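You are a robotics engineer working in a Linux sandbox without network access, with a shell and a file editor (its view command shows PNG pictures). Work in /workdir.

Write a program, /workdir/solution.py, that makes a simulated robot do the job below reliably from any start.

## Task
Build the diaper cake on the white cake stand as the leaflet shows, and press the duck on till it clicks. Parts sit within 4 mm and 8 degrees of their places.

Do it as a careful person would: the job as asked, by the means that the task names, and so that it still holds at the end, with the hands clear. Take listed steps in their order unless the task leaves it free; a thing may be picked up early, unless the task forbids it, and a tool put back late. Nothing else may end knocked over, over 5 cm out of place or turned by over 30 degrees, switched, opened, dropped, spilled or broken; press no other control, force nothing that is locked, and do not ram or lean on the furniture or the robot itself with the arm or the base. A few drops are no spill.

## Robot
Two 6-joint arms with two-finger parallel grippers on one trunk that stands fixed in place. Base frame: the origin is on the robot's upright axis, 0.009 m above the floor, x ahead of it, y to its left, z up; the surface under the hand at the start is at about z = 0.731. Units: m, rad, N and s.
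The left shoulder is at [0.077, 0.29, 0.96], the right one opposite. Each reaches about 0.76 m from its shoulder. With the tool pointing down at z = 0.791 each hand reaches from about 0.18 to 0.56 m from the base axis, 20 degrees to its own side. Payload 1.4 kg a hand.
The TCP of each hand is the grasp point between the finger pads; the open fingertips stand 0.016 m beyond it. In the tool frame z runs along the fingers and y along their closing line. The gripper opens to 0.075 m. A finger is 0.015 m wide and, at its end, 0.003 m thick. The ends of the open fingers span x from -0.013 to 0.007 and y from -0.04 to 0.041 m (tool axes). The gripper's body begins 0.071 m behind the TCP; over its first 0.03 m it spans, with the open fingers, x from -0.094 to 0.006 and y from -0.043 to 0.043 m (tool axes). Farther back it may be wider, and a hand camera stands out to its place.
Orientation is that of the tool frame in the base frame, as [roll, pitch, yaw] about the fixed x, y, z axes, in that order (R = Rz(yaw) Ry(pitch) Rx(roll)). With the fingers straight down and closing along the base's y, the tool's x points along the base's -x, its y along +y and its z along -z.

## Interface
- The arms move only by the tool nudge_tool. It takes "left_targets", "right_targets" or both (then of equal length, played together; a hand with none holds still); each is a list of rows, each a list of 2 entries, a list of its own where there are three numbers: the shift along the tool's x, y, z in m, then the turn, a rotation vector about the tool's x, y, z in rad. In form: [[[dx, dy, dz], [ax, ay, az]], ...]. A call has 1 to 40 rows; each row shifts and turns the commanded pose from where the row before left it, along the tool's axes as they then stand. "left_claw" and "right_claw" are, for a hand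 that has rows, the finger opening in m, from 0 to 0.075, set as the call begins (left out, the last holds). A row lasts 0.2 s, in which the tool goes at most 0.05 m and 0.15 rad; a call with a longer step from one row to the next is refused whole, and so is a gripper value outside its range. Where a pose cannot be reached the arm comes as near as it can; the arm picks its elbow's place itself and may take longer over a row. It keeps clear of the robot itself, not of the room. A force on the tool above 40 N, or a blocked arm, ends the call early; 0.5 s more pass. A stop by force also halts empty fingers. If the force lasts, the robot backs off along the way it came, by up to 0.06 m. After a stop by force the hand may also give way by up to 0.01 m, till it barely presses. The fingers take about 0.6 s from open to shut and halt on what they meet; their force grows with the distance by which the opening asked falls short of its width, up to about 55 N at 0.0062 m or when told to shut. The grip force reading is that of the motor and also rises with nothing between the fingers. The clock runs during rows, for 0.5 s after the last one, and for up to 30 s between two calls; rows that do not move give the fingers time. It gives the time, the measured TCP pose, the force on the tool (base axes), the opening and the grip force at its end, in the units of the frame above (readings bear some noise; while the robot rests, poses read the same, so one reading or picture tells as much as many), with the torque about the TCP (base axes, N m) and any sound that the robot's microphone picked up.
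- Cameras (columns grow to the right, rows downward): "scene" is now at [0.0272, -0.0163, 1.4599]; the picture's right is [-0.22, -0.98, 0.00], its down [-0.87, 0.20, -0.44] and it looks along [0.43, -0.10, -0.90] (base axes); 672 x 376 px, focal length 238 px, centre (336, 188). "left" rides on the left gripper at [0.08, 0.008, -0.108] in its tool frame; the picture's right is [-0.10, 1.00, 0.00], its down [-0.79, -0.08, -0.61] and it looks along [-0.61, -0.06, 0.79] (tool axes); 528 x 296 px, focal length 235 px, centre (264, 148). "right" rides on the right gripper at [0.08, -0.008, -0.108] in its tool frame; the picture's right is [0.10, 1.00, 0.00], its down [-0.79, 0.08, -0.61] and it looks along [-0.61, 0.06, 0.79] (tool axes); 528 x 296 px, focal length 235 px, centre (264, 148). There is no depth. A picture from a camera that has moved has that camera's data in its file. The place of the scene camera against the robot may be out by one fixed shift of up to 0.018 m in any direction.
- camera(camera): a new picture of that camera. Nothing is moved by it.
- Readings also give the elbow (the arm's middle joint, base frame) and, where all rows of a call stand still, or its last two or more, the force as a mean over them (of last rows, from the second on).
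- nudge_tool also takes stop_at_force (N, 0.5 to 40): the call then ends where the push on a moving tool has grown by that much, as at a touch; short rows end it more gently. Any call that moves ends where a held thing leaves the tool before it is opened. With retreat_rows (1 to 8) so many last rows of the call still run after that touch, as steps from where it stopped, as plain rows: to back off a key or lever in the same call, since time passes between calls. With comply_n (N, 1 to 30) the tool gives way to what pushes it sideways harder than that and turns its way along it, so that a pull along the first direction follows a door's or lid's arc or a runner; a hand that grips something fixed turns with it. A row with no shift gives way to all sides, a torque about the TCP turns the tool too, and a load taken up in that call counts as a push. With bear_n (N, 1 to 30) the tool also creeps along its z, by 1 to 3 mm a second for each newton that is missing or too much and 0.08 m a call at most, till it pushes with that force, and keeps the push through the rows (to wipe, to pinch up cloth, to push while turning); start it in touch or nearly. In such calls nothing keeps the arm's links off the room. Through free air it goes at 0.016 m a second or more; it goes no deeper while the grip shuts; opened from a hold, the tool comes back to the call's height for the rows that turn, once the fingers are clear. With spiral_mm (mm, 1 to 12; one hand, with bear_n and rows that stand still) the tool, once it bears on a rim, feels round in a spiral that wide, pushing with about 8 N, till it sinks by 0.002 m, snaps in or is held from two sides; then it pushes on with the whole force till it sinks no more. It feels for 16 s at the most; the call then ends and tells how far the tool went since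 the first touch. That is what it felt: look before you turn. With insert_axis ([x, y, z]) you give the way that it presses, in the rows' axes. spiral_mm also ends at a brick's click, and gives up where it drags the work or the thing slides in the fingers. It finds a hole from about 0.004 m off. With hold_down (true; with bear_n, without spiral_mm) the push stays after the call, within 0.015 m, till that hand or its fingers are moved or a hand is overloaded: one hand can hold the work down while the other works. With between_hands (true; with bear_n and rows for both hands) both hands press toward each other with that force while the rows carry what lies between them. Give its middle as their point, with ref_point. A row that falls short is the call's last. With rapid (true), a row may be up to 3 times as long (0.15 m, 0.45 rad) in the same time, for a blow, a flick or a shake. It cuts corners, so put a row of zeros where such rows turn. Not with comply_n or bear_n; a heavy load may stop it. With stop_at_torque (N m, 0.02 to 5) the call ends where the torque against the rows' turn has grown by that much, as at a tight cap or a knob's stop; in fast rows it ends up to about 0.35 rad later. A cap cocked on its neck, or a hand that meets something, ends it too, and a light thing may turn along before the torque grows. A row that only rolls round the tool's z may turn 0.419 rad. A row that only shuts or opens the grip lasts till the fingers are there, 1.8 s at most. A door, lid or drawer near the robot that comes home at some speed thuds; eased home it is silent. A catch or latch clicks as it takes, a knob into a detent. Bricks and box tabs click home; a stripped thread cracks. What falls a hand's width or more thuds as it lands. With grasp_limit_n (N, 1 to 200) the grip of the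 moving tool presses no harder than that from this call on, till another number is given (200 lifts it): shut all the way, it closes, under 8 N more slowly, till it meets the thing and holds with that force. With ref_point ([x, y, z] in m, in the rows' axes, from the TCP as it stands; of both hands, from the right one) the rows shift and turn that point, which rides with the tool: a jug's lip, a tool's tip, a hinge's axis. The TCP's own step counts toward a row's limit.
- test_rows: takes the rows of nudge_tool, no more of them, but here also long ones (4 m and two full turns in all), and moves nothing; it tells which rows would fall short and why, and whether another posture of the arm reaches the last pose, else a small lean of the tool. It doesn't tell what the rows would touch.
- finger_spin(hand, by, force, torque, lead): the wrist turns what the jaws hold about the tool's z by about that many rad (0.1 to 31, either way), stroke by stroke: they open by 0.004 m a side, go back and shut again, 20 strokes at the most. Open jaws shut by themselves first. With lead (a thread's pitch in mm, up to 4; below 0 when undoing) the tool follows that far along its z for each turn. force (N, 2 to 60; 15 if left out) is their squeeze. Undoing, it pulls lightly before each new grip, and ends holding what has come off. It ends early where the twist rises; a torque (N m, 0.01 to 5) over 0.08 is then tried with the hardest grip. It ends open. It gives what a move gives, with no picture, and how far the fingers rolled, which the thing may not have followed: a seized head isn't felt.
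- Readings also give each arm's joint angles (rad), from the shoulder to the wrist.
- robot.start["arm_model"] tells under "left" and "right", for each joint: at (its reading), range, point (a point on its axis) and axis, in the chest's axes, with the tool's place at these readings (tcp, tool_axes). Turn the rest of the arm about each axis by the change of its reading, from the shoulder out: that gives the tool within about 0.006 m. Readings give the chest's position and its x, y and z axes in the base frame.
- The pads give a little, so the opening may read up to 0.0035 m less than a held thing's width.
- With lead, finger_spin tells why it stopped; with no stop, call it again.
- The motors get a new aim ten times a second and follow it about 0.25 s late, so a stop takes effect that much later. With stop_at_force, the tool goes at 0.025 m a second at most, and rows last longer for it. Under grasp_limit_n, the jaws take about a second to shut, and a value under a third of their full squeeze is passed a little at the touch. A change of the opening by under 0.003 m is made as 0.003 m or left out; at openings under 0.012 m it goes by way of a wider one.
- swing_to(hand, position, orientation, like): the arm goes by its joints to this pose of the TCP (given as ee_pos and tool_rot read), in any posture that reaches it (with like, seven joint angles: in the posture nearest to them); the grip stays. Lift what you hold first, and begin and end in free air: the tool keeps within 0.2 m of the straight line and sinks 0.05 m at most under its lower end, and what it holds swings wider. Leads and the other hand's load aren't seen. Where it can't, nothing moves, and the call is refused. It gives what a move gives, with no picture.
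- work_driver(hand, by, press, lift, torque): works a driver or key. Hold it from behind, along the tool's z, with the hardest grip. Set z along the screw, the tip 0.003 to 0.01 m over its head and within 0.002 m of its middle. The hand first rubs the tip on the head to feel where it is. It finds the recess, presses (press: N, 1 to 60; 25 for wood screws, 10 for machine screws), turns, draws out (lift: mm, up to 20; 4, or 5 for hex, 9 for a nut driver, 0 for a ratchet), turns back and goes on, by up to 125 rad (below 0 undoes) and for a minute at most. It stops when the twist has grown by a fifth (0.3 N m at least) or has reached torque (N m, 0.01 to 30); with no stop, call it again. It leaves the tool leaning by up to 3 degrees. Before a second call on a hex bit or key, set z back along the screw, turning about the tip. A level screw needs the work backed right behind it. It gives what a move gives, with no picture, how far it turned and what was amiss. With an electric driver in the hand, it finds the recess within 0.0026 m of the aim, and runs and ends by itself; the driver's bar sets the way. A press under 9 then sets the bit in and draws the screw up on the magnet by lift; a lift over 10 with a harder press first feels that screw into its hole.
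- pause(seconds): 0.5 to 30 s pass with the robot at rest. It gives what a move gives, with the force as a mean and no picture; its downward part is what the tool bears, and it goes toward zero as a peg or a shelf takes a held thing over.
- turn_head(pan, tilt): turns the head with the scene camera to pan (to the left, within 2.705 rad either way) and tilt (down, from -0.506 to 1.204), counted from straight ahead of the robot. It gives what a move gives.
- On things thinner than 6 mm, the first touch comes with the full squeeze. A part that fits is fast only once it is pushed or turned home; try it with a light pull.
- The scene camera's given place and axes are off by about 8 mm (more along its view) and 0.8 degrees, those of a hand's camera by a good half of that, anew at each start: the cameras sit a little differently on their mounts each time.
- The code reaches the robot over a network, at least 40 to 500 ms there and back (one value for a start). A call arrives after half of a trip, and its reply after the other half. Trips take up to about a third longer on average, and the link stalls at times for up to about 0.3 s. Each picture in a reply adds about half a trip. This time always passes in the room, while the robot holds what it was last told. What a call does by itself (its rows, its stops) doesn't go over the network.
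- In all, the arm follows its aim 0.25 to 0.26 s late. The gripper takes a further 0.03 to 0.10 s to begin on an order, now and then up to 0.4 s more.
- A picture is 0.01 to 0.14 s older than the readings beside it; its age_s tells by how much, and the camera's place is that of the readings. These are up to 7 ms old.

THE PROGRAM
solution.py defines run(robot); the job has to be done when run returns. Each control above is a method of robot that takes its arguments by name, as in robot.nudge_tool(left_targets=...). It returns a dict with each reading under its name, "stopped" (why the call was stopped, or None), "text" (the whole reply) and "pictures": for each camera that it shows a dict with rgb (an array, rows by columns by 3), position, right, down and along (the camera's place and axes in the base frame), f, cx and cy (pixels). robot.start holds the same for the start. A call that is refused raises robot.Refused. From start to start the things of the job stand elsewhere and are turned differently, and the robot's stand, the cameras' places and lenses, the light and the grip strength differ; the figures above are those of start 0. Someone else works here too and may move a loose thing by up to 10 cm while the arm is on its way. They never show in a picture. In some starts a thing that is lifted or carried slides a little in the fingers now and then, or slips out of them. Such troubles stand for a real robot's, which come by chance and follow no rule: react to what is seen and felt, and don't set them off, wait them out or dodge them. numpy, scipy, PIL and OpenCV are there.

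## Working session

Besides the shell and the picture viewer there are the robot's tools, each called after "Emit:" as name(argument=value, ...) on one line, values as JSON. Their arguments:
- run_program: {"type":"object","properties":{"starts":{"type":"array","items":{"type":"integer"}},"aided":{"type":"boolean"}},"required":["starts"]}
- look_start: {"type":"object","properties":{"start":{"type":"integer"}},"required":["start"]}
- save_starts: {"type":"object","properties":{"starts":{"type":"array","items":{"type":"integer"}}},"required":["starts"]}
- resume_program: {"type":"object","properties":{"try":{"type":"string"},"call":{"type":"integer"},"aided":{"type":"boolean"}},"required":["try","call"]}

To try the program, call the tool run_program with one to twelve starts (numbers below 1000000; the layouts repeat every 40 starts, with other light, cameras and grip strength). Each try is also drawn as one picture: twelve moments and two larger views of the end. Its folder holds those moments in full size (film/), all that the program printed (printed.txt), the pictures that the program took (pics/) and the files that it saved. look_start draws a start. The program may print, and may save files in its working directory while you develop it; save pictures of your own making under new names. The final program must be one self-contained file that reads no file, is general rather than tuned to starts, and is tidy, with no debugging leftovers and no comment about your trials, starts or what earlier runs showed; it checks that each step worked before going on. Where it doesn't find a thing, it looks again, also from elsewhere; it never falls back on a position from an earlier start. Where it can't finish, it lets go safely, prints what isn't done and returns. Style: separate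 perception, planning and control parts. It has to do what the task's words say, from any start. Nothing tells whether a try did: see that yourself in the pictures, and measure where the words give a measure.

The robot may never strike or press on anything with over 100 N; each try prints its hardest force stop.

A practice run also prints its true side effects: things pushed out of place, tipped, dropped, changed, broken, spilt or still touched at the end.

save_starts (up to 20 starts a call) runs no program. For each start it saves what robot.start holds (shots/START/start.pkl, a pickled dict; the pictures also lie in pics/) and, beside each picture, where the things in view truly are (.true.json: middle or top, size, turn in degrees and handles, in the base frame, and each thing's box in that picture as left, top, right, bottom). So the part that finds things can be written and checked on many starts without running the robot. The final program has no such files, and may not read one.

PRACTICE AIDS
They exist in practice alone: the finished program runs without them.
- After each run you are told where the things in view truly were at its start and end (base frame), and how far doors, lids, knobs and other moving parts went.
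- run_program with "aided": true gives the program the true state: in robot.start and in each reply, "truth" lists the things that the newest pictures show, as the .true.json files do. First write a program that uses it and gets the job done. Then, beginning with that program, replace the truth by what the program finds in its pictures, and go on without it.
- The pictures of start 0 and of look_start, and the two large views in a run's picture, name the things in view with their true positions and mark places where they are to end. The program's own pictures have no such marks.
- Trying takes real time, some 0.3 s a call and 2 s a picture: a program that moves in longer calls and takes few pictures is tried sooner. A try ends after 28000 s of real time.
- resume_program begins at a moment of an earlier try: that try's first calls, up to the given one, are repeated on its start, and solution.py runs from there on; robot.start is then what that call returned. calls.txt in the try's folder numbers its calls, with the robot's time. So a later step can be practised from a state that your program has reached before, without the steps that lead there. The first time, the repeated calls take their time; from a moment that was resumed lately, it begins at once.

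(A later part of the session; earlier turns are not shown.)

Emit:
run_program(starts=[6,11,16,34,8,9,12,13,14,15,28,30], aided=true)

```text
start 6: the program ran to its end; ended at 1138 s after 589 calls; force stops 0; side effects: none; picture: runs/021_start6/film.png
truly, at the start (base frame, m): cake stand middle [0.447, -0.168, 0.846], turned -96.0 degrees; ribbon band middle [0.575, 0.131, 0.764], turned -98.0 degrees; cake tier middle [0.607, -0.347, 0.763], turned 175.0 degrees; diaper roll middle [0.321, 0.0, 0.784], turned -155.0 degrees; diaper roll middle [0.517, 0.341, 0.784], turned 40.0 degrees; diaper roll middle [0.295, -0.131, 0.784], turned 55.0 degrees; diaper roll middle [0.463, 0.002, 0.784], turned 138.0 degrees; diaper roll middle [0.596, -0.014, 0.784], turned 1.0 degrees; diaper roll middle [0.328, 0.19, 0.784], turned 89.0 degrees; diaper roll middle [0.408, 0.263, 0.784], turned -121.0 degrees; terry roll middle [0.236, -0.226, 0.784], turned 85.0 degrees; terry roll middle [0.386, 0.074, 0.784], turned -139.0 degrees; terry roll middle [0.393, -0.332, 0.784], turned 167.0 degrees; terry roll middle [0.44, -0.499, 0.784], turned 10.0 degrees; duck topper middle [0.207, -0.49, 0.758], turned 17.0 degrees; wide purple spool middle [0.442, 0.53, 0.776], turned -11.0 degrees
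truly, at the end (base frame, m): cake stand middle [0.447, -0.168, 0.846], turned -96.0 degrees; ribbon band middle [0.45, -0.169, 0.78], turned 74.0 degrees; cake tier middle [0.448, -0.168, 0.869], turned 73.0 degrees; diaper roll middle [0.43, -0.122, 0.805], turned -134.0 degrees; diaper roll middle [0.471, -0.125, 0.805], turned -47.0 degrees; diaper roll middle [0.445, -0.217, 0.805], turned 151.0 degrees; diaper roll middle [0.407, -0.195, 0.805], turned 19.0 degrees; diaper roll middle [0.401, -0.153, 0.805], turned -174.0 degrees; terry roll middle [0.421, -0.184, 0.894], turned 57.0 degrees; terry roll middle [0.433, -0.141, 0.894], turned 146.0 degrees; terry roll middle [0.462, -0.194, 0.894], turned -134.0 degrees; terry roll middle [0.473, -0.153, 0.894], turned 57.0 degrees; duck topper middle [0.447, -0.167, 0.974], turned 75.0 degrees; wide purple spool middle [0.442, 0.53, 0.776], turned -11.0 degrees; wide pink spool middle [0.455, 0.596, 0.776], turned -11.0 degrees; wide teal spool middle [0.467, 0.662, 0.776], turned -11.0 degrees
The cake is built and the duck has clicked.

start 11: the program ran to its end; ended at 1164 s after 723 calls; force stops 0; side effects: none; picture: runs/021_start11/film.png
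truly, at the start (base frame, m): cake stand middle [0.575, -0.056, 0.839], turned 92.0 degrees; ribbon band middle [0.607, 0.211, 0.757], turned -90.0 degrees; cake tier middle [0.678, -0.27, 0.756], turned -32.0 degrees; diaper roll middle [0.399, -0.015, 0.777], turned -166.0 degrees; diaper roll middle [0.371, 0.359, 0.777], turned 90.0 degrees; diaper roll middle [0.406, 0.058, 0.777], turned -62.0 degrees; diaper roll middle [0.483, 0.093, 0.777], turned -51.0 degrees; diaper roll middle [0.472, 0.225, 0.777], turned -56.0 degrees; diaper roll middle [0.38, 0.132, 0.777], turned -101.0 degrees; terry roll middle [0.389, -0.257, 0.777], turned -25.0 degrees; terry roll middle [0.411, -0.161, 0.777], turned -99.0 degrees; terry roll middle [0.484, -0.301, 0.777], turned 170.0 degrees; terry roll middle [0.462, -0.38, 0.777], turned -160.0 degrees; duck topper middle [0.575, -0.426, 0.751], turned 54.0 degrees
truly, at the end (base frame, m): cake stand middle [0.575, -0.056, 0.839], turned 92.0 degrees; ribbon band middle [0.576, -0.054, 0.773], turned 138.0 degrees; cake tier middle [0.575, -0.056, 0.862], turned 136.0 degrees; diaper roll middle [0.526, -0.051, 0.798], turned 38.0 degrees; diaper roll middle [0.583, -0.105, 0.798], turned -73.0 degrees; diaper roll middle [0.589, -0.009, 0.798], turned -70.0 degrees; diaper roll middle [0.547, -0.015, 0.798], turned -60.0 degrees; diaper roll middle [0.54, -0.092, 0.798], turned -146.0 degrees; terry roll middle [0.546, -0.057, 0.887], turned -56.0 degrees; terry roll middle [0.573, -0.025, 0.887], turned -103.0 degrees; terry roll middle [0.606, -0.053, 0.887], turned -174.0 degrees; terry roll middle [0.576, -0.086, 0.887], turned -93.0 degrees; duck topper middle [0.574, -0.055, 0.966], turned 138.0 degrees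; wide purple spool middle [0.442, 0.639, 0.769], turned 0.0 degrees; wide pink spool middle [0.442, 0.706, 0.769], turned 0.0 degrees
The cake is built and the duck has clicked.

start 16: the program ran to its end; ended at 1365 s after 660 calls; force stops 0; side effects: none; picture: runs/021_start16/film.png
truly, at the start (base frame, m): cake stand middle [0.527, 0.068, 0.847], turned -58.0 degrees; ribbon band middle [0.447, 0.28, 0.765], turned -153.0 degrees; cake tier middle [0.702, -0.064, 0.764], turned 63.0 degrees; diaper roll middle [0.421, -0.136, 0.784], turned 63.0 degrees; diaper roll middle [0.233, 0.251, 0.784], turned -156.0 degrees; diaper roll middle [0.403, -0.05, 0.784], turned 159.0 degrees; diaper roll middle [0.272, 0.086, 0.784], turned -148.0 degrees; diaper roll middle [0.216, 0.336, 0.784], turned 139.0 degrees; diaper roll middle [0.293, 0.356, 0.784], turned -21.0 degrees; diaper roll middle [0.309, 0.456, 0.784], turned 86.0 degrees; terry roll middle [0.354, 0.132, 0.784], turned 9.0 degrees; terry roll middle [0.535, -0.199, 0.784], turned -61.0 degrees; terry roll middle [0.622, -0.337, 0.784], turned -16.0 degrees; terry roll middle [0.564, -0.274, 0.784], turned -27.0 degrees; duck topper middle [0.706, -0.305, 0.758], turned 0.0 degrees
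truly, at the end (base frame, m): cake stand middle [0.527, 0.068, 0.847], turned -58.0 degrees; ribbon band middle [0.528, 0.07, 0.781], turned 142.0 degrees; cake tier middle [0.528, 0.068, 0.87], turned 142.0 degrees; diaper roll middle [0.538, 0.02, 0.805], turned 101.0 degrees; diaper roll middle [0.496, 0.106, 0.805], turned 125.0 degrees; diaper roll middle [0.497, 0.029, 0.805], turned 11.0 degrees; diaper roll middle [0.478, 0.069, 0.805], turned -161.0 degrees; terry roll middle [0.559, 0.071, 0.894], turned 60.0 degrees; terry roll middle [0.532, 0.038, 0.894], turned -7.0 degrees; terry roll middle [0.523, 0.098, 0.894], turned 67.0 degrees; terry roll middle [0.496, 0.064, 0.894], turned -38.0 degrees; duck topper middle [0.526, 0.068, 0.974], turned 146.0 degrees; narrow yellow spool middle [0.142, 0.639, 0.776], turned 34.0 degrees; spool rest middle [0.081, 0.729, 0.749], turned -56.0 degrees; wide teal spool middle [-0.041, 0.686, 0.776], turned 34.0 degrees
The cake is built and the duck has clicked.

start 34: the program ran to its end; ended at 1138 s after 573 calls; force stops 0; side effects: none; picture: runs/021_start34/film.png
truly, at the start (base frame, m): cake stand middle [0.485, -0.167, 0.84], turned 86.0 degrees; ribbon band middle [0.544, 0.106, 0.758], turned 78.0 degrees; cake tier middle [0.578, -0.428, 0.757], turned 154.0 degrees; diaper roll middle [0.372, 0.144, 0.777], turned -14.0 degrees; diaper roll middle [0.394, 0.333, 0.777], turned -158.0 degrees; diaper roll middle [0.337, -0.002, 0.777], turned 58.0 degrees; diaper roll middle [0.361, 0.22, 0.777], turned 161.0 degrees; diaper roll middle [0.264, -0.078, 0.777], turned 18.0 degrees; diaper roll middle [0.485, 0.346, 0.777], turned -64.0 degrees; diaper roll middle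 [0.468, 0.259, 0.777], turned -109.0 degrees; terry roll middle [0.458, -0.371, 0.777], turned 78.0 degrees; terry roll middle [0.251, -0.318, 0.777], turned -105.0 degrees; terry roll middle [0.246, -0.201, 0.777], turned 133.0 degrees; terry roll middle [0.336, -0.17, 0.777], turned 65.0 degrees; wide purple spool middle [0.412, 0.527, 0.769], turned -6.0 degrees
truly, at the end (base frame, m): cake stand middle [0.486, -0.167, 0.84], turned 86.0 degrees; ribbon band middle [0.488, -0.167, 0.774], turned 69.0 degrees; cake tier middle [0.486, -0.167, 0.863], turned 70.0 degrees; diaper roll middle [0.439, -0.149, 0.798], turned -53.0 degrees; diaper roll middle [0.444, -0.192, 0.798], turned -170.0 degrees; diaper roll middle [0.478, -0.216, 0.798], turned 147.0 degrees; diaper roll middle [0.512, -0.125, 0.798], turned -128.0 degrees; diaper roll middle [0.471, -0.12, 0.798], turned -133.0 degrees; terry roll middle [0.513, -0.155, 0.887], turned 102.0 degrees; terry roll middle [0.459, -0.179, 0.887], turned -117.0 degrees; terry roll middle [0.498, -0.194, 0.887], turned 119.0 degrees; terry roll middle [0.473, -0.138, 0.887], turned -4.0 degrees; duck topper middle [0.486, -0.166, 0.967], turned 70.0 degrees; wide purple spool middle [0.412, 0.527, 0.769], turned -6.0 degrees; wide pink spool middle [0.419, 0.594, 0.769], turned -6.0 degrees; spool rest middle [0.422, 0.628, 0.742], turned -96.0 degrees
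The cake is built and the duck has clicked.

start 8: the program ran to its end; ended at 1500 s after 752 calls; force stops 0; side effects: none; picture: runs/021_start8/film.png
truly, at the start (base frame, m): cake stand middle [0.541, -0.095, 0.838], turned -94.0 degrees; ribbon band middle [0.648, 0.274, 0.756], turned -8.0 degrees; cake tier middle [0.614, -0.328, 0.755], turned -141.0 degrees; diaper roll middle [0.431, 0.111, 0.775], turned 167.0 degrees; diaper roll middle [0.451, 0.234, 0.775], turned 154.0 degrees; diaper roll middle [0.347, 0.292, 0.775], turned 35.0 degrees; diaper roll middle [0.658, 0.079, 0.775], turned -52.0 degrees; diaper roll middle [0.317, 0.015, 0.775], turned 25.0 degrees; diaper roll middle [0.361, 0.12, 0.775], turned 48.0 degrees; diaper roll middle [0.502, 0.306, 0.775], turned -23.0 degrees; terry roll middle [0.436, -0.327, 0.775], turned 90.0 degrees; terry roll middle [0.248, -0.395, 0.775], turned -17.0 degrees; terry roll middle [0.325, -0.477, 0.775], turned -178.0 degrees; terry roll middle [0.36, -0.259, 0.775], turned 171.0 degrees; duck topper middle [0.497, -0.479, 0.75], turned 54.0 degrees
truly, at the end (base frame, m): cake stand middle [0.541, -0.095, 0.838], turned -94.0 degrees; ribbon band middle [0.542, -0.096, 0.772], turned 71.0 degrees; cake tier middle [0.541, -0.096, 0.861], turned 72.0 degrees; diaper roll middle [0.49, -0.085, 0.796], turned 130.0 degrees; diaper roll middle [0.522, -0.05, 0.796], turned 114.0 degrees; diaper roll middle [0.5, -0.126, 0.796], turned -33.0 degrees; diaper roll middle [0.537, -0.145, 0.796], turned 51.0 degrees; terry roll middle [0.568, -0.08, 0.885], turned 116.0 degrees; terry roll middle [0.515, -0.11, 0.885], turned 101.0 degrees; terry roll middle [0.556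, -0.122, 0.885], turned -113.0 degrees; terry roll middle [0.526, -0.067, 0.885], turned -155.0 degrees; duck topper middle [0.541, -0.094, 0.965], turned 74.0 degrees; wide purple spool middle [0.509, 0.572, 0.767], turned -10.0 degrees
Not done: diaper roll: 1 of 7 not in place

start 9: the program ran to its end; ended at 1155 s after 683 calls; force stops 0; side effects: none; picture: runs/021_start9/film.png
truly, at the start (base frame, m): cake stand middle [0.508, -0.153, 0.853], turned -12.0 degrees; ribbon band middle [0.652, 0.057, 0.771], turned -88.0 degrees; cake tier middle [0.586, -0.387, 0.77], turned -9.0 degrees; diaper roll middle [0.677, -0.268, 0.79], turned -156.0 degrees; diaper roll middle [0.584, 0.263, 0.79], turned -33.0 degrees; diaper roll middle [0.487, 0.301, 0.79], turned 23.0 degrees; diaper roll middle [0.368, -0.045, 0.79], turned -121.0 degrees; diaper roll middle [0.502, 0.154, 0.79], turned 154.0 degrees; diaper roll middle [0.432, 0.091, 0.79], turned -67.0 degrees; diaper roll middle [0.587, 0.354, 0.79], turned 14.0 degrees; terry roll middle [0.476, -0.371, 0.79], turned -96.0 degrees; terry roll middle [0.394, -0.306, 0.79], turned -72.0 degrees; terry roll middle [0.325, -0.399, 0.79], turned -43.0 degrees; terry roll middle [0.479, -0.001, 0.79], turned 171.0 degrees; duck topper middle [0.387, -0.502, 0.765], turned -148.0 degrees; wide purple spool middle [0.537, 0.519, 0.782], turned -9.0 degrees
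truly, at the end (base frame, m): cake stand middle [0.508, -0.153, 0.853], turned -12.0 degrees; ribbon band middle [0.508, -0.15, 0.787], turned 174.0 degrees; cake tier middle [0.508, -0.153, 0.876], turned 173.0 degrees; diaper roll middle [0.493, -0.106, 0.811], turned -47.0 degrees; diaper roll middle [0.462, -0.136, 0.811], turned -60.0 degrees; diaper roll middle [0.502, -0.202, 0.811], turned -112.0 degrees; diaper roll middle [0.535, -0.109, 0.811], turned 132.0 degrees; diaper roll middle [0.467, -0.179, 0.811], turned -18.0 degrees; terry roll middle [0.49, -0.13, 0.9], turned -108.0 degrees; terry roll middle [0.483, -0.171, 0.9], turned -14.0 degrees; terry roll middle [0.528, -0.177, 0.9], turned -122.0 degrees; terry roll middle [0.533, -0.134, 0.9], turned 179.0 degrees; duck topper middle [0.507, -0.153, 0.98], turned 173.0 degrees; wide purple spool middle [0.537, 0.519, 0.782], turned -9.0 degrees
The cake is built and the duck has clicked.

start 12: the program ran to its end; ended at 1152 s after 584 calls; force stops 0; side effects: none; picture: runs/021_start12/film.png
truly, at the start (base frame, m): cake stand middle [0.439, -0.117, 0.85], turned -103.0 degrees; ribbon band middle [0.562, 0.15, 0.767], turned -119.0 degrees; cake tier middle [0.518, -0.363, 0.766], turned -82.0 degrees; diaper roll middle [0.249, -0.258, 0.787], turned 38.0 degrees; diaper roll middle [0.506, 0.408, 0.787], turned 62.0 degrees; diaper roll middle [0.382, 0.042, 0.787], turned 176.0 degrees; diaper roll middle [0.373, 0.162, 0.787], turned 14.0 degrees; diaper roll middle [0.307, 0.098, 0.787], turned -175.0 degrees; diaper roll middle [0.69, 0.282, 0.787], turned -19.0 degrees; diaper roll middle [0.534, 0.309, 0.787], turned 156.0 degrees; terry roll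 middle [0.637, -0.02, 0.787], turned 173.0 degrees; terry roll middle [0.602, -0.081, 0.787], turned -77.0 degrees; terry roll middle [0.358, -0.302, 0.787], turned -153.0 degrees; terry roll middle [0.266, -0.427, 0.787], turned 5.0 degrees; duck topper middle [0.409, -0.508, 0.761], turned 16.0 degrees; wide purple spool middle [0.499, 0.569, 0.779], turned -13.0 degrees
truly, at the end (base frame, m): cake stand middle [0.439, -0.117, 0.85], turned -103.0 degrees; ribbon band middle [0.44, -0.115, 0.783], turned 156.0 degrees; cake tier middle [0.44, -0.116, 0.872], turned 155.0 degrees; diaper roll middle [0.399, -0.086, 0.808], turned -31.0 degrees; diaper roll middle [0.418, -0.163, 0.808], turned -20.0 degrees; diaper roll middle [0.436, -0.067, 0.808], turned -24.0 degrees; diaper roll middle [0.392, -0.127, 0.808], turned 126.0 degrees; terry roll middle [0.428, -0.088, 0.897], turned 174.0 degrees; terry roll middle [0.451, -0.145, 0.897], turned -51.0 degrees; terry roll middle [0.47, -0.106, 0.897], turned -131.0 degrees; terry roll middle [0.412, -0.128, 0.897], turned -5.0 degrees; duck topper middle [0.439, -0.117, 0.977], turned 158.0 degrees; wide purple spool middle [0.499, 0.569, 0.779], turned -13.0 degrees; wide pink spool middle [0.514, 0.635, 0.779], turned -13.0 degrees
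The cake is built and the duck has clicked.

start 13: the program ran to its end; ended at 1129 s after 724 calls; force stops 0; side effects: none; picture: runs/021_start13/film.png
truly, at the start (base frame, m): cake stand middle [0.426, -0.142, 0.84], turned -100.0 degrees; ribbon band middle [0.583, 0.121, 0.758], turned 142.0 degrees; cake tier middle [0.631, -0.292, 0.757], turned -162.0 degrees; diaper roll middle [0.342, 0.196, 0.777], turned -26.0 degrees; diaper roll middle [0.417, 0.108, 0.777], turned -73.0 degrees; diaper roll middle [0.538, 0.357, 0.777], turned -112.0 degrees; diaper roll middle [0.297, -0.016, 0.777], turned -26.0 degrees; diaper roll middle [0.444, 0.265, 0.777], turned 94.0 degrees; diaper roll middle [0.391, 0.359, 0.777], turned -163.0 degrees; diaper roll middle [0.42, 0.191, 0.777], turned 24.0 degrees; terry roll middle [0.611, -0.066, 0.777], turned 70.0 degrees; terry roll middle [0.315, -0.294, 0.777], turned 163.0 degrees; terry roll middle [0.269, -0.108, 0.777], turned -45.0 degrees; terry roll middle [0.3, -0.554, 0.777], turned 139.0 degrees; duck topper middle [0.441, -0.372, 0.751], turned -123.0 degrees
truly, at the end (base frame, m): cake stand middle [0.426, -0.142, 0.84], turned -100.0 degrees; ribbon band middle [0.427, -0.144, 0.774], turned 45.0 degrees; cake tier middle [0.426, -0.143, 0.863], turned 45.0 degrees; diaper roll middle [0.389, -0.11, 0.798], turned 140.0 degrees; diaper roll middle [0.375, -0.15, 0.798], turned 66.0 degrees; diaper roll middle [0.43, -0.094, 0.798], turned 126.0 degrees; diaper roll middle [0.399, -0.185, 0.798], turned -11.0 degrees; terry roll middle [0.427, -0.112, 0.887], turned 17.0 degrees; terry roll middle [0.426, -0.173, 0.887], turned -167.0 degrees; terry roll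 middle [0.395, -0.143, 0.887], turned -139.0 degrees; duck topper middle [0.426, -0.142, 0.967], turned 45.0 degrees; wide purple spool middle [0.512, 0.555, 0.769], turned -15.0 degrees
The cake is built and the duck has clicked.

start 14: the program ran to its end; ended at 1121 s after 634 calls; force stops 0; side effects: none; picture: runs/021_start14/film.png
truly, at the start (base frame, m): cake stand middle [0.473, 0.15, 0.84], turned -77.0 degrees; ribbon band middle [0.508, 0.467, 0.758], turned -72.0 degrees; cake tier middle [0.719, 0.056, 0.757], turned -46.0 degrees; diaper roll middle [0.501, 0.339, 0.778], turned -77.0 degrees; diaper roll middle [0.29, 0.405, 0.778], turned -151.0 degrees; diaper roll middle [0.299, 0.332, 0.778], turned 175.0 degrees; diaper roll middle [0.358, 0.272, 0.778], turned 132.0 degrees; diaper roll middle [0.397, 0.361, 0.778], turned 51.0 degrees; diaper roll middle [0.354, 0.452, 0.778], turned -109.0 degrees; diaper roll middle [0.237, 0.569, 0.778], turned -148.0 degrees; terry roll middle [0.334, 0.04, 0.778], turned -150.0 degrees; terry roll middle [0.658, -0.18, 0.778], turned 59.0 degrees; terry roll middle [0.622, -0.314, 0.778], turned -146.0 degrees; terry roll middle [0.533, 0.011, 0.778], turned -5.0 degrees; duck topper middle [0.47, -0.23, 0.752], turned 93.0 degrees
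truly, at the end (base frame, m): cake stand middle [0.465, 0.151, 0.84], turned -76.0 degrees; ribbon band middle [0.467, 0.152, 0.774], turned 130.0 degrees; cake tier middle [0.466, 0.15, 0.863], turned 129.0 degrees; diaper roll middle [0.464, 0.101, 0.799], turned 153.0 degrees; diaper roll middle [0.427, 0.121, 0.799], turned 77.0 degrees; diaper roll middle [0.443, 0.195, 0.799], turned -174.0 degrees; diaper roll middle [0.416, 0.162, 0.799], turned -150.0 degrees; terry roll middle [0.496, 0.148, 0.888], turned -125.0 degrees; terry roll middle [0.462, 0.12, 0.888], turned 134.0 degrees; terry roll middle [0.435, 0.154, 0.888], turned -121.0 degrees; terry roll middle [0.469, 0.181, 0.888], turned -46.0 degrees; duck topper middle [0.465, 0.152, 0.967], turned 130.0 degrees; wide purple spool middle [0.236, 0.75, 0.77], turned 13.0 degrees; wide pink spool middle [0.22, 0.816, 0.77], turned 13.0 degrees; narrow yellow spool middle [0.359, 0.773, 0.77], turned 13.0 degrees
Setback: no hand can bring the cake tier to its place
The cake is built and the duck has clicked.

start 15: the program ran to its end; ended at 1080 s after 668 calls; force stops 0; side effects: none; picture: runs/021_start15/film.png
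truly, at the start (base frame, m): cake stand middle [0.467, -0.096, 0.844], turned -171.0 degrees; ribbon band middle [0.548, 0.177, 0.762], turned -84.0 degrees; cake tier middle [0.482, -0.299, 0.761], turned -166.0 degrees; diaper roll middle [0.428, 0.105, 0.781], turned 106.0 degrees; diaper roll middle [0.336, 0.068, 0.781], turned -63.0 degrees; diaper roll middle [0.42, 0.177, 0.781], turned 23.0 degrees; diaper roll middle [0.663, 0.019, 0.781], turned -120.0 degrees; diaper roll middle [0.308, 0.136, 0.781], turned 113.0 degrees; diaper roll middle [0.325, 0.24, 0.781], turned 53.0 degrees; diaper roll middle [0.498, 0.305, 0.781], turned 49.0 degrees; terry roll middle [0.374, -0.34, 0.781], turned -88.0 degrees; terry roll middle [0.63, -0.107, 0.781], turned 42.0 degrees; terry roll middle [0.377, -0.431, 0.781], turned 74.0 degrees; terry roll middle [0.492, -0.476, 0.781], turned -95.0 degrees; duck topper middle [0.592, -0.463, 0.755], turned 116.0 degrees; wide purple spool middle [0.34, 0.586, 0.773], turned 6.0 degrees
truly, at the end (base frame, m): cake stand middle [0.467, -0.097, 0.844], turned -171.0 degrees; ribbon band middle [0.468, -0.094, 0.778], turned 147.0 degrees; cake tier middle [0.467, -0.097, 0.867], turned 147.0 degrees; diaper roll middle [0.431, -0.061, 0.802], turned 56.0 degrees; diaper roll middle [0.416, -0.102, 0.802], turned -70.0 degrees; diaper roll middle [0.474, -0.048, 0.802], turned -18.0 degrees; diaper roll middle [0.437, -0.139, 0.802], turned 144.0 degrees; terry roll middle [0.46, -0.066, 0.891], turned -72.0 degrees; terry roll middle [0.437, -0.103, 0.891], turned 14.0 degrees; terry roll middle [0.472, -0.127, 0.891], turned 166.0 degrees; terry roll middle [0.497, -0.09, 0.891], turned -48.0 degrees; duck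 topper middle [0.466, -0.096, 0.971], turned 148.0 degrees; wide purple spool middle [0.34, 0.586, 0.773], turned 6.0 degrees; wide pink spool middle [0.332, 0.653, 0.773], turned 6.0 degrees; wide teal spool middle [0.325, 0.72, 0.773], turned 6.0 degrees; spool rest middle [0.329, 0.686, 0.746], turned -84.0 degrees
The cake is built and the duck has clicked.

start 28: the program ran to its end; ended at 1327 s after 763 calls; force stops 0; side effects: none; picture: runs/021_start28/film.png
truly, at the start (base frame, m): cake stand middle [0.58, -0.013, 0.845], turned 116.0 degrees; ribbon band middle [0.592, 0.216, 0.763], turned -72.0 degrees; cake tier middle [0.73, -0.215, 0.762], turned -19.0 degrees; diaper roll middle [0.431, 0.235, 0.783], turned -23.0 degrees; diaper roll middle [0.361, 0.298, 0.783], turned -136.0 degrees; diaper roll middle [0.402, -0.019, 0.783], turned 167.0 degrees; diaper roll middle [0.327, 0.152, 0.783], turned 44.0 degrees; diaper roll middle [0.366, 0.372, 0.783], turned 175.0 degrees; diaper roll middle [0.358, 0.063, 0.783], turned -141.0 degrees; terry roll middle [0.445, -0.179, 0.783], turned 6.0 degrees; terry roll middle [0.332, -0.036, 0.783], turned 106.0 degrees; terry roll middle [0.487, -0.335, 0.783], turned 6.0 degrees; terry roll middle [0.409, -0.342, 0.783], turned 89.0 degrees; duck topper middle [0.546, -0.418, 0.757], turned -70.0 degrees; narrow yellow spool middle [0.381, 0.6, 0.775], turned 14.0 degrees
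truly, at the end (base frame, m): cake stand middle [0.582, -0.015, 0.845], turned 116.0 degrees; ribbon band middle [0.584, -0.015, 0.779], turned 72.0 degrees; cake tier middle [0.582, -0.015, 0.868], turned 70.0 degrees; diaper roll middle [0.536, -0.001, 0.804], turned -78.0 degrees; diaper roll middle [0.539, -0.042, 0.804], turned -133.0 degrees; diaper roll middle [0.563, 0.032, 0.804], turned -1.0 degrees; diaper roll middle [0.575, -0.065, 0.804], turned -143.0 degrees; terry roll middle [0.61, -0.001, 0.893], turned -10.0 degrees; terry roll middle [0.569, 0.012, 0.893], turned 125.0 degrees; terry roll middle [0.554, -0.027, 0.893], turned 32.0 degrees; terry roll middle [0.596, -0.042, 0.893], turned 131.0 degrees; duck topper middle [0.583, -0.014, 0.972], turned 74.0 degrees; wide purple spool middle [0.258, 0.577, 0.775], turned 14.0 degrees; wide pink spool middle [0.242, 0.642, 0.775], turned 14.0 degrees; wide teal spool middle [0.225, 0.708, 0.775], turned 14.0 degrees; spool rest middle [0.233, 0.675, 0.747], turned -76.0 degrees
The cake is built and the duck has clicked.

start 30: the program ran to its end; ended at 709 s after 423 calls; force stops 0; side effects: none; picture: runs/021_start30/film.png
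truly, at the start (base frame, m): cake stand middle [0.564, -0.139, 0.841], turned -87.0 degrees; ribbon band middle [0.576, 0.109, 0.759], turned -97.0 degrees; cake tier middle [0.336, -0.461, 0.758], turned -17.0 degrees; diaper roll middle [0.369, -0.078, 0.778], turned 122.0 degrees; diaper roll middle [0.412, 0.014, 0.778], turned 58.0 degrees; diaper roll middle [0.467, 0.339, 0.778], turned 140.0 degrees; diaper roll middle [0.446, 0.112, 0.778], turned -5.0 degrees; diaper roll middle [0.593, 0.257, 0.778], turned 92.0 degrees; diaper roll middle [0.402, 0.209, 0.778], turned 134.0 degrees; diaper roll middle [0.475, 0.24, 0.778], turned 158.0 degrees; terry roll middle [0.596, -0.442, 0.778], turned -84.0 degrees; terry roll middle [0.468, -0.322, 0.778], turned -43.0 degrees; terry roll middle [0.382, -0.283, 0.778], turned 142.0 degrees; terry roll middle [0.34, -0.186, 0.778], turned 97.0 degrees; duck topper middle [0.671, -0.344, 0.753], turned -130.0 degrees; wide purple spool middle [0.477, 0.513, 0.77], turned -3.0 degrees
truly, at the end (base frame, m): cake stand middle [0.564, -0.139, 0.841], turned -87.0 degrees; ribbon band middle [0.564, -0.136, 0.775], turned 173.0 degrees; cake tier middle [0.336, -0.461, 0.758], turned -17.0 degrees; diaper roll middle [0.59, -0.098, 0.799], turned 129.0 degrees; diaper roll middle [0.558, -0.188, 0.799], turned 62.0 degrees; diaper roll middle [0.546, -0.094, 0.799], turned 140.0 degrees; diaper roll middle [0.599, -0.173, 0.799], turned 10.0 degrees; diaper roll middle [0.516, -0.122, 0.799], turned 35.0 degrees; diaper roll middle [0.522, -0.165, 0.799], turned 74.0 degrees; diaper roll middle [0.475, 0.24, 0.778], turned 158.0 degrees; terry roll middle [0.596, -0.442, 0.778], turned -84.0 degrees; terry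 roll middle [0.468, -0.322, 0.778], turned -43.0 degrees; terry roll middle [0.382, -0.283, 0.778], turned 142.0 degrees; terry roll middle [0.34, -0.186, 0.778], turned 97.0 degrees; duck topper middle [0.671, -0.344, 0.753], turned -130.0 degrees; wide purple spool middle [0.477, 0.513, 0.77], turned -3.0 degrees
Setback: no hand can bring the diaper roll to its place
Setback: no hand can bring the diaper roll to its place
Setback: no hand can bring the diaper roll to its place
Setback: no hand can bring the diaper roll to its place
Setback: no hand can bring the diaper roll to its place
Setback: no hand can bring the diaper roll to its place
Setback: no hand can bring the diaper roll to its place
Not done: diaper roll: 1 of 7 not in place; cake tier: 1 of 1 not in place; terry roll: 4 of 4 not in place; duck topper: 1 of 1 not in place; the duck has not clicked
```

```bash
cd /workdir && python score.py 021 2>&1 | tail -60; wc -l src/*.py; ls
```

```text
6 diapers [1.2 1.5 0.6 0.6 1.5 1.5 1.7] terry [1.9 0.7 1.3 1.3] (by band's turn max 2.2) tilt 0 band 0.2/0/1° tier 0.3/0/-0° duck 0.4/1/2° snap
8 diapers [2.7 2.1 1.4 4.9 0.9 2.2 1.3] terry [0.1 1.1 0.1 0.9] (by band's turn max 7.4) tilt 0 band 1.8/0/-3° tier 1.2/0/-2° duck 0.4/0/0° snap
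9 diapers [0.4 0.9 0.8 0.3 2.2 0.5 1.3] terry [1.8 1.2 1.  0.6] (by band's turn max 1.9) tilt 0 band 0.3/0/1° tier 1.0/0/0° duck 0.3/0/0° snap
11 diapers [0.8 1.3 1.5 0.5 0.8 0.1 1.4] terry [2.  0.8 1.8 1. ] (by band's turn max 2.1) tilt 0 band 1.0/0/1° tier 1.0/0/-1° duck 0.7/0/1° snap
12 diapers [0.8 1.6 0.6 1.  0.9 2.  2.4] terry [0.1 1.5 2.  2. ] (by band's turn max 2.7) tilt 0 band 0.8/-1/0° tier 0.6/-1/-0° duck 0.7/0/2° snap
13 diapers [1.  1.7 3.  0.2 2.5 1.7 1.3] terry [1.7 0.4 1.4 0.6] (by band's turn max 3.7) tilt 0 band 1.1/0/-1° tier 0.8/0/-1° duck 0.7/0/-1° snap
14 diapers [1.  0.5 1.7 1.6 1.5 0.5 0.7] terry [0.2 0.2 0.9 1.2] (by band's turn max 2.3) tilt 0 band 1.0/0/1° tier 1.6/0/-0° duck 0.6/0/1° snap
15 diapers [2.1 0.8 1.7 1.7 1.6 0.4 2.6] terry [1.  0.4 1.2 0.9] (by band's turn max 2.9) tilt 0 band 0.8/0/0° tier 1.0/0/0° duck 0.7/0/2° snap
16 diapers [0.7 0.7 1.8 1.  0.8 0.5 2. ] terry [1.6 1.2 0.7 0.3] (by band's turn max 2.1) tilt 0 band 0.9/0/-0° tier 0.9/0/-0° duck 0.6/0/4° snap
28 diapers [0.8 0.6 1.5 2.  1.4 1.8 2.4] terry [0.3 1.2 2.  0.7] (by band's turn max 2.6) tilt 0 band 1.3/0/0° tier 1.0/0/-2° duck 0.9/0/2° snap
30 diapers [1.3 0.9 2.2 1.  1.3 0.8] terry [] (by band's turn max 2.9) tilt 0 band 0.4/0/-1° tier 393.6/-106/169° duck 231.0/-215/56° NO SNAP
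34 diapers [0.7 1.8 0.7 0.8 1.4 1.4 0.5] terry [1.5 1.5 1.5 0.8] (by band's turn max 2.3) tilt 0 band 1.3/0/-0° tier 1.0/0/0° duck 0.4/0/0° snap
   259 src/p0_model.py
   560 src/p1_see.py
   334 src/p2_world.py
   461 src/p3_plan.py
   181 src/p4_control.py
   436 src/p5_job.py
  2231 total
aim.py
bow.pkl
bow2.pkl
bowdata.py
bowdata2.py
build.py
core.py
dbg.py
duckdata.py
e1.py
e2.py
e3.py
e4.py
e5.py
e6.py
e7.py
e8.py
e9.py
ed.py
lg.py
lib1.py
mock.py
mont.py
mounts.pkl
old
ov.py
pics
replay.py
runs
score.py
shots
solution.py
src
src_v1
src_v2
src_v3
start0
t_body.py
t_body2.py
t_bow.py
t_bow0.py
t_bow2.py
t_bow3.py
t_bow4.py
t_bow5.py
t_bow6.py
t_cal.py
t_col.py
t_col2.py
t_det.py
t_det2.py
t_dg.py
t_dim.py
t_dist.py
t_duck.py
t_duck2.py
t_el.py
t_est.py
t_jam.py
t_k.py
t_last.py
t_p.py
t_plan.py
t_res.py
t_ring.py
t_seat.py
t_slot.py
t_take.py
tab2.py
tools.py
tr.sh
tt.py
v
vis1.py
zd.py
zz.py
```

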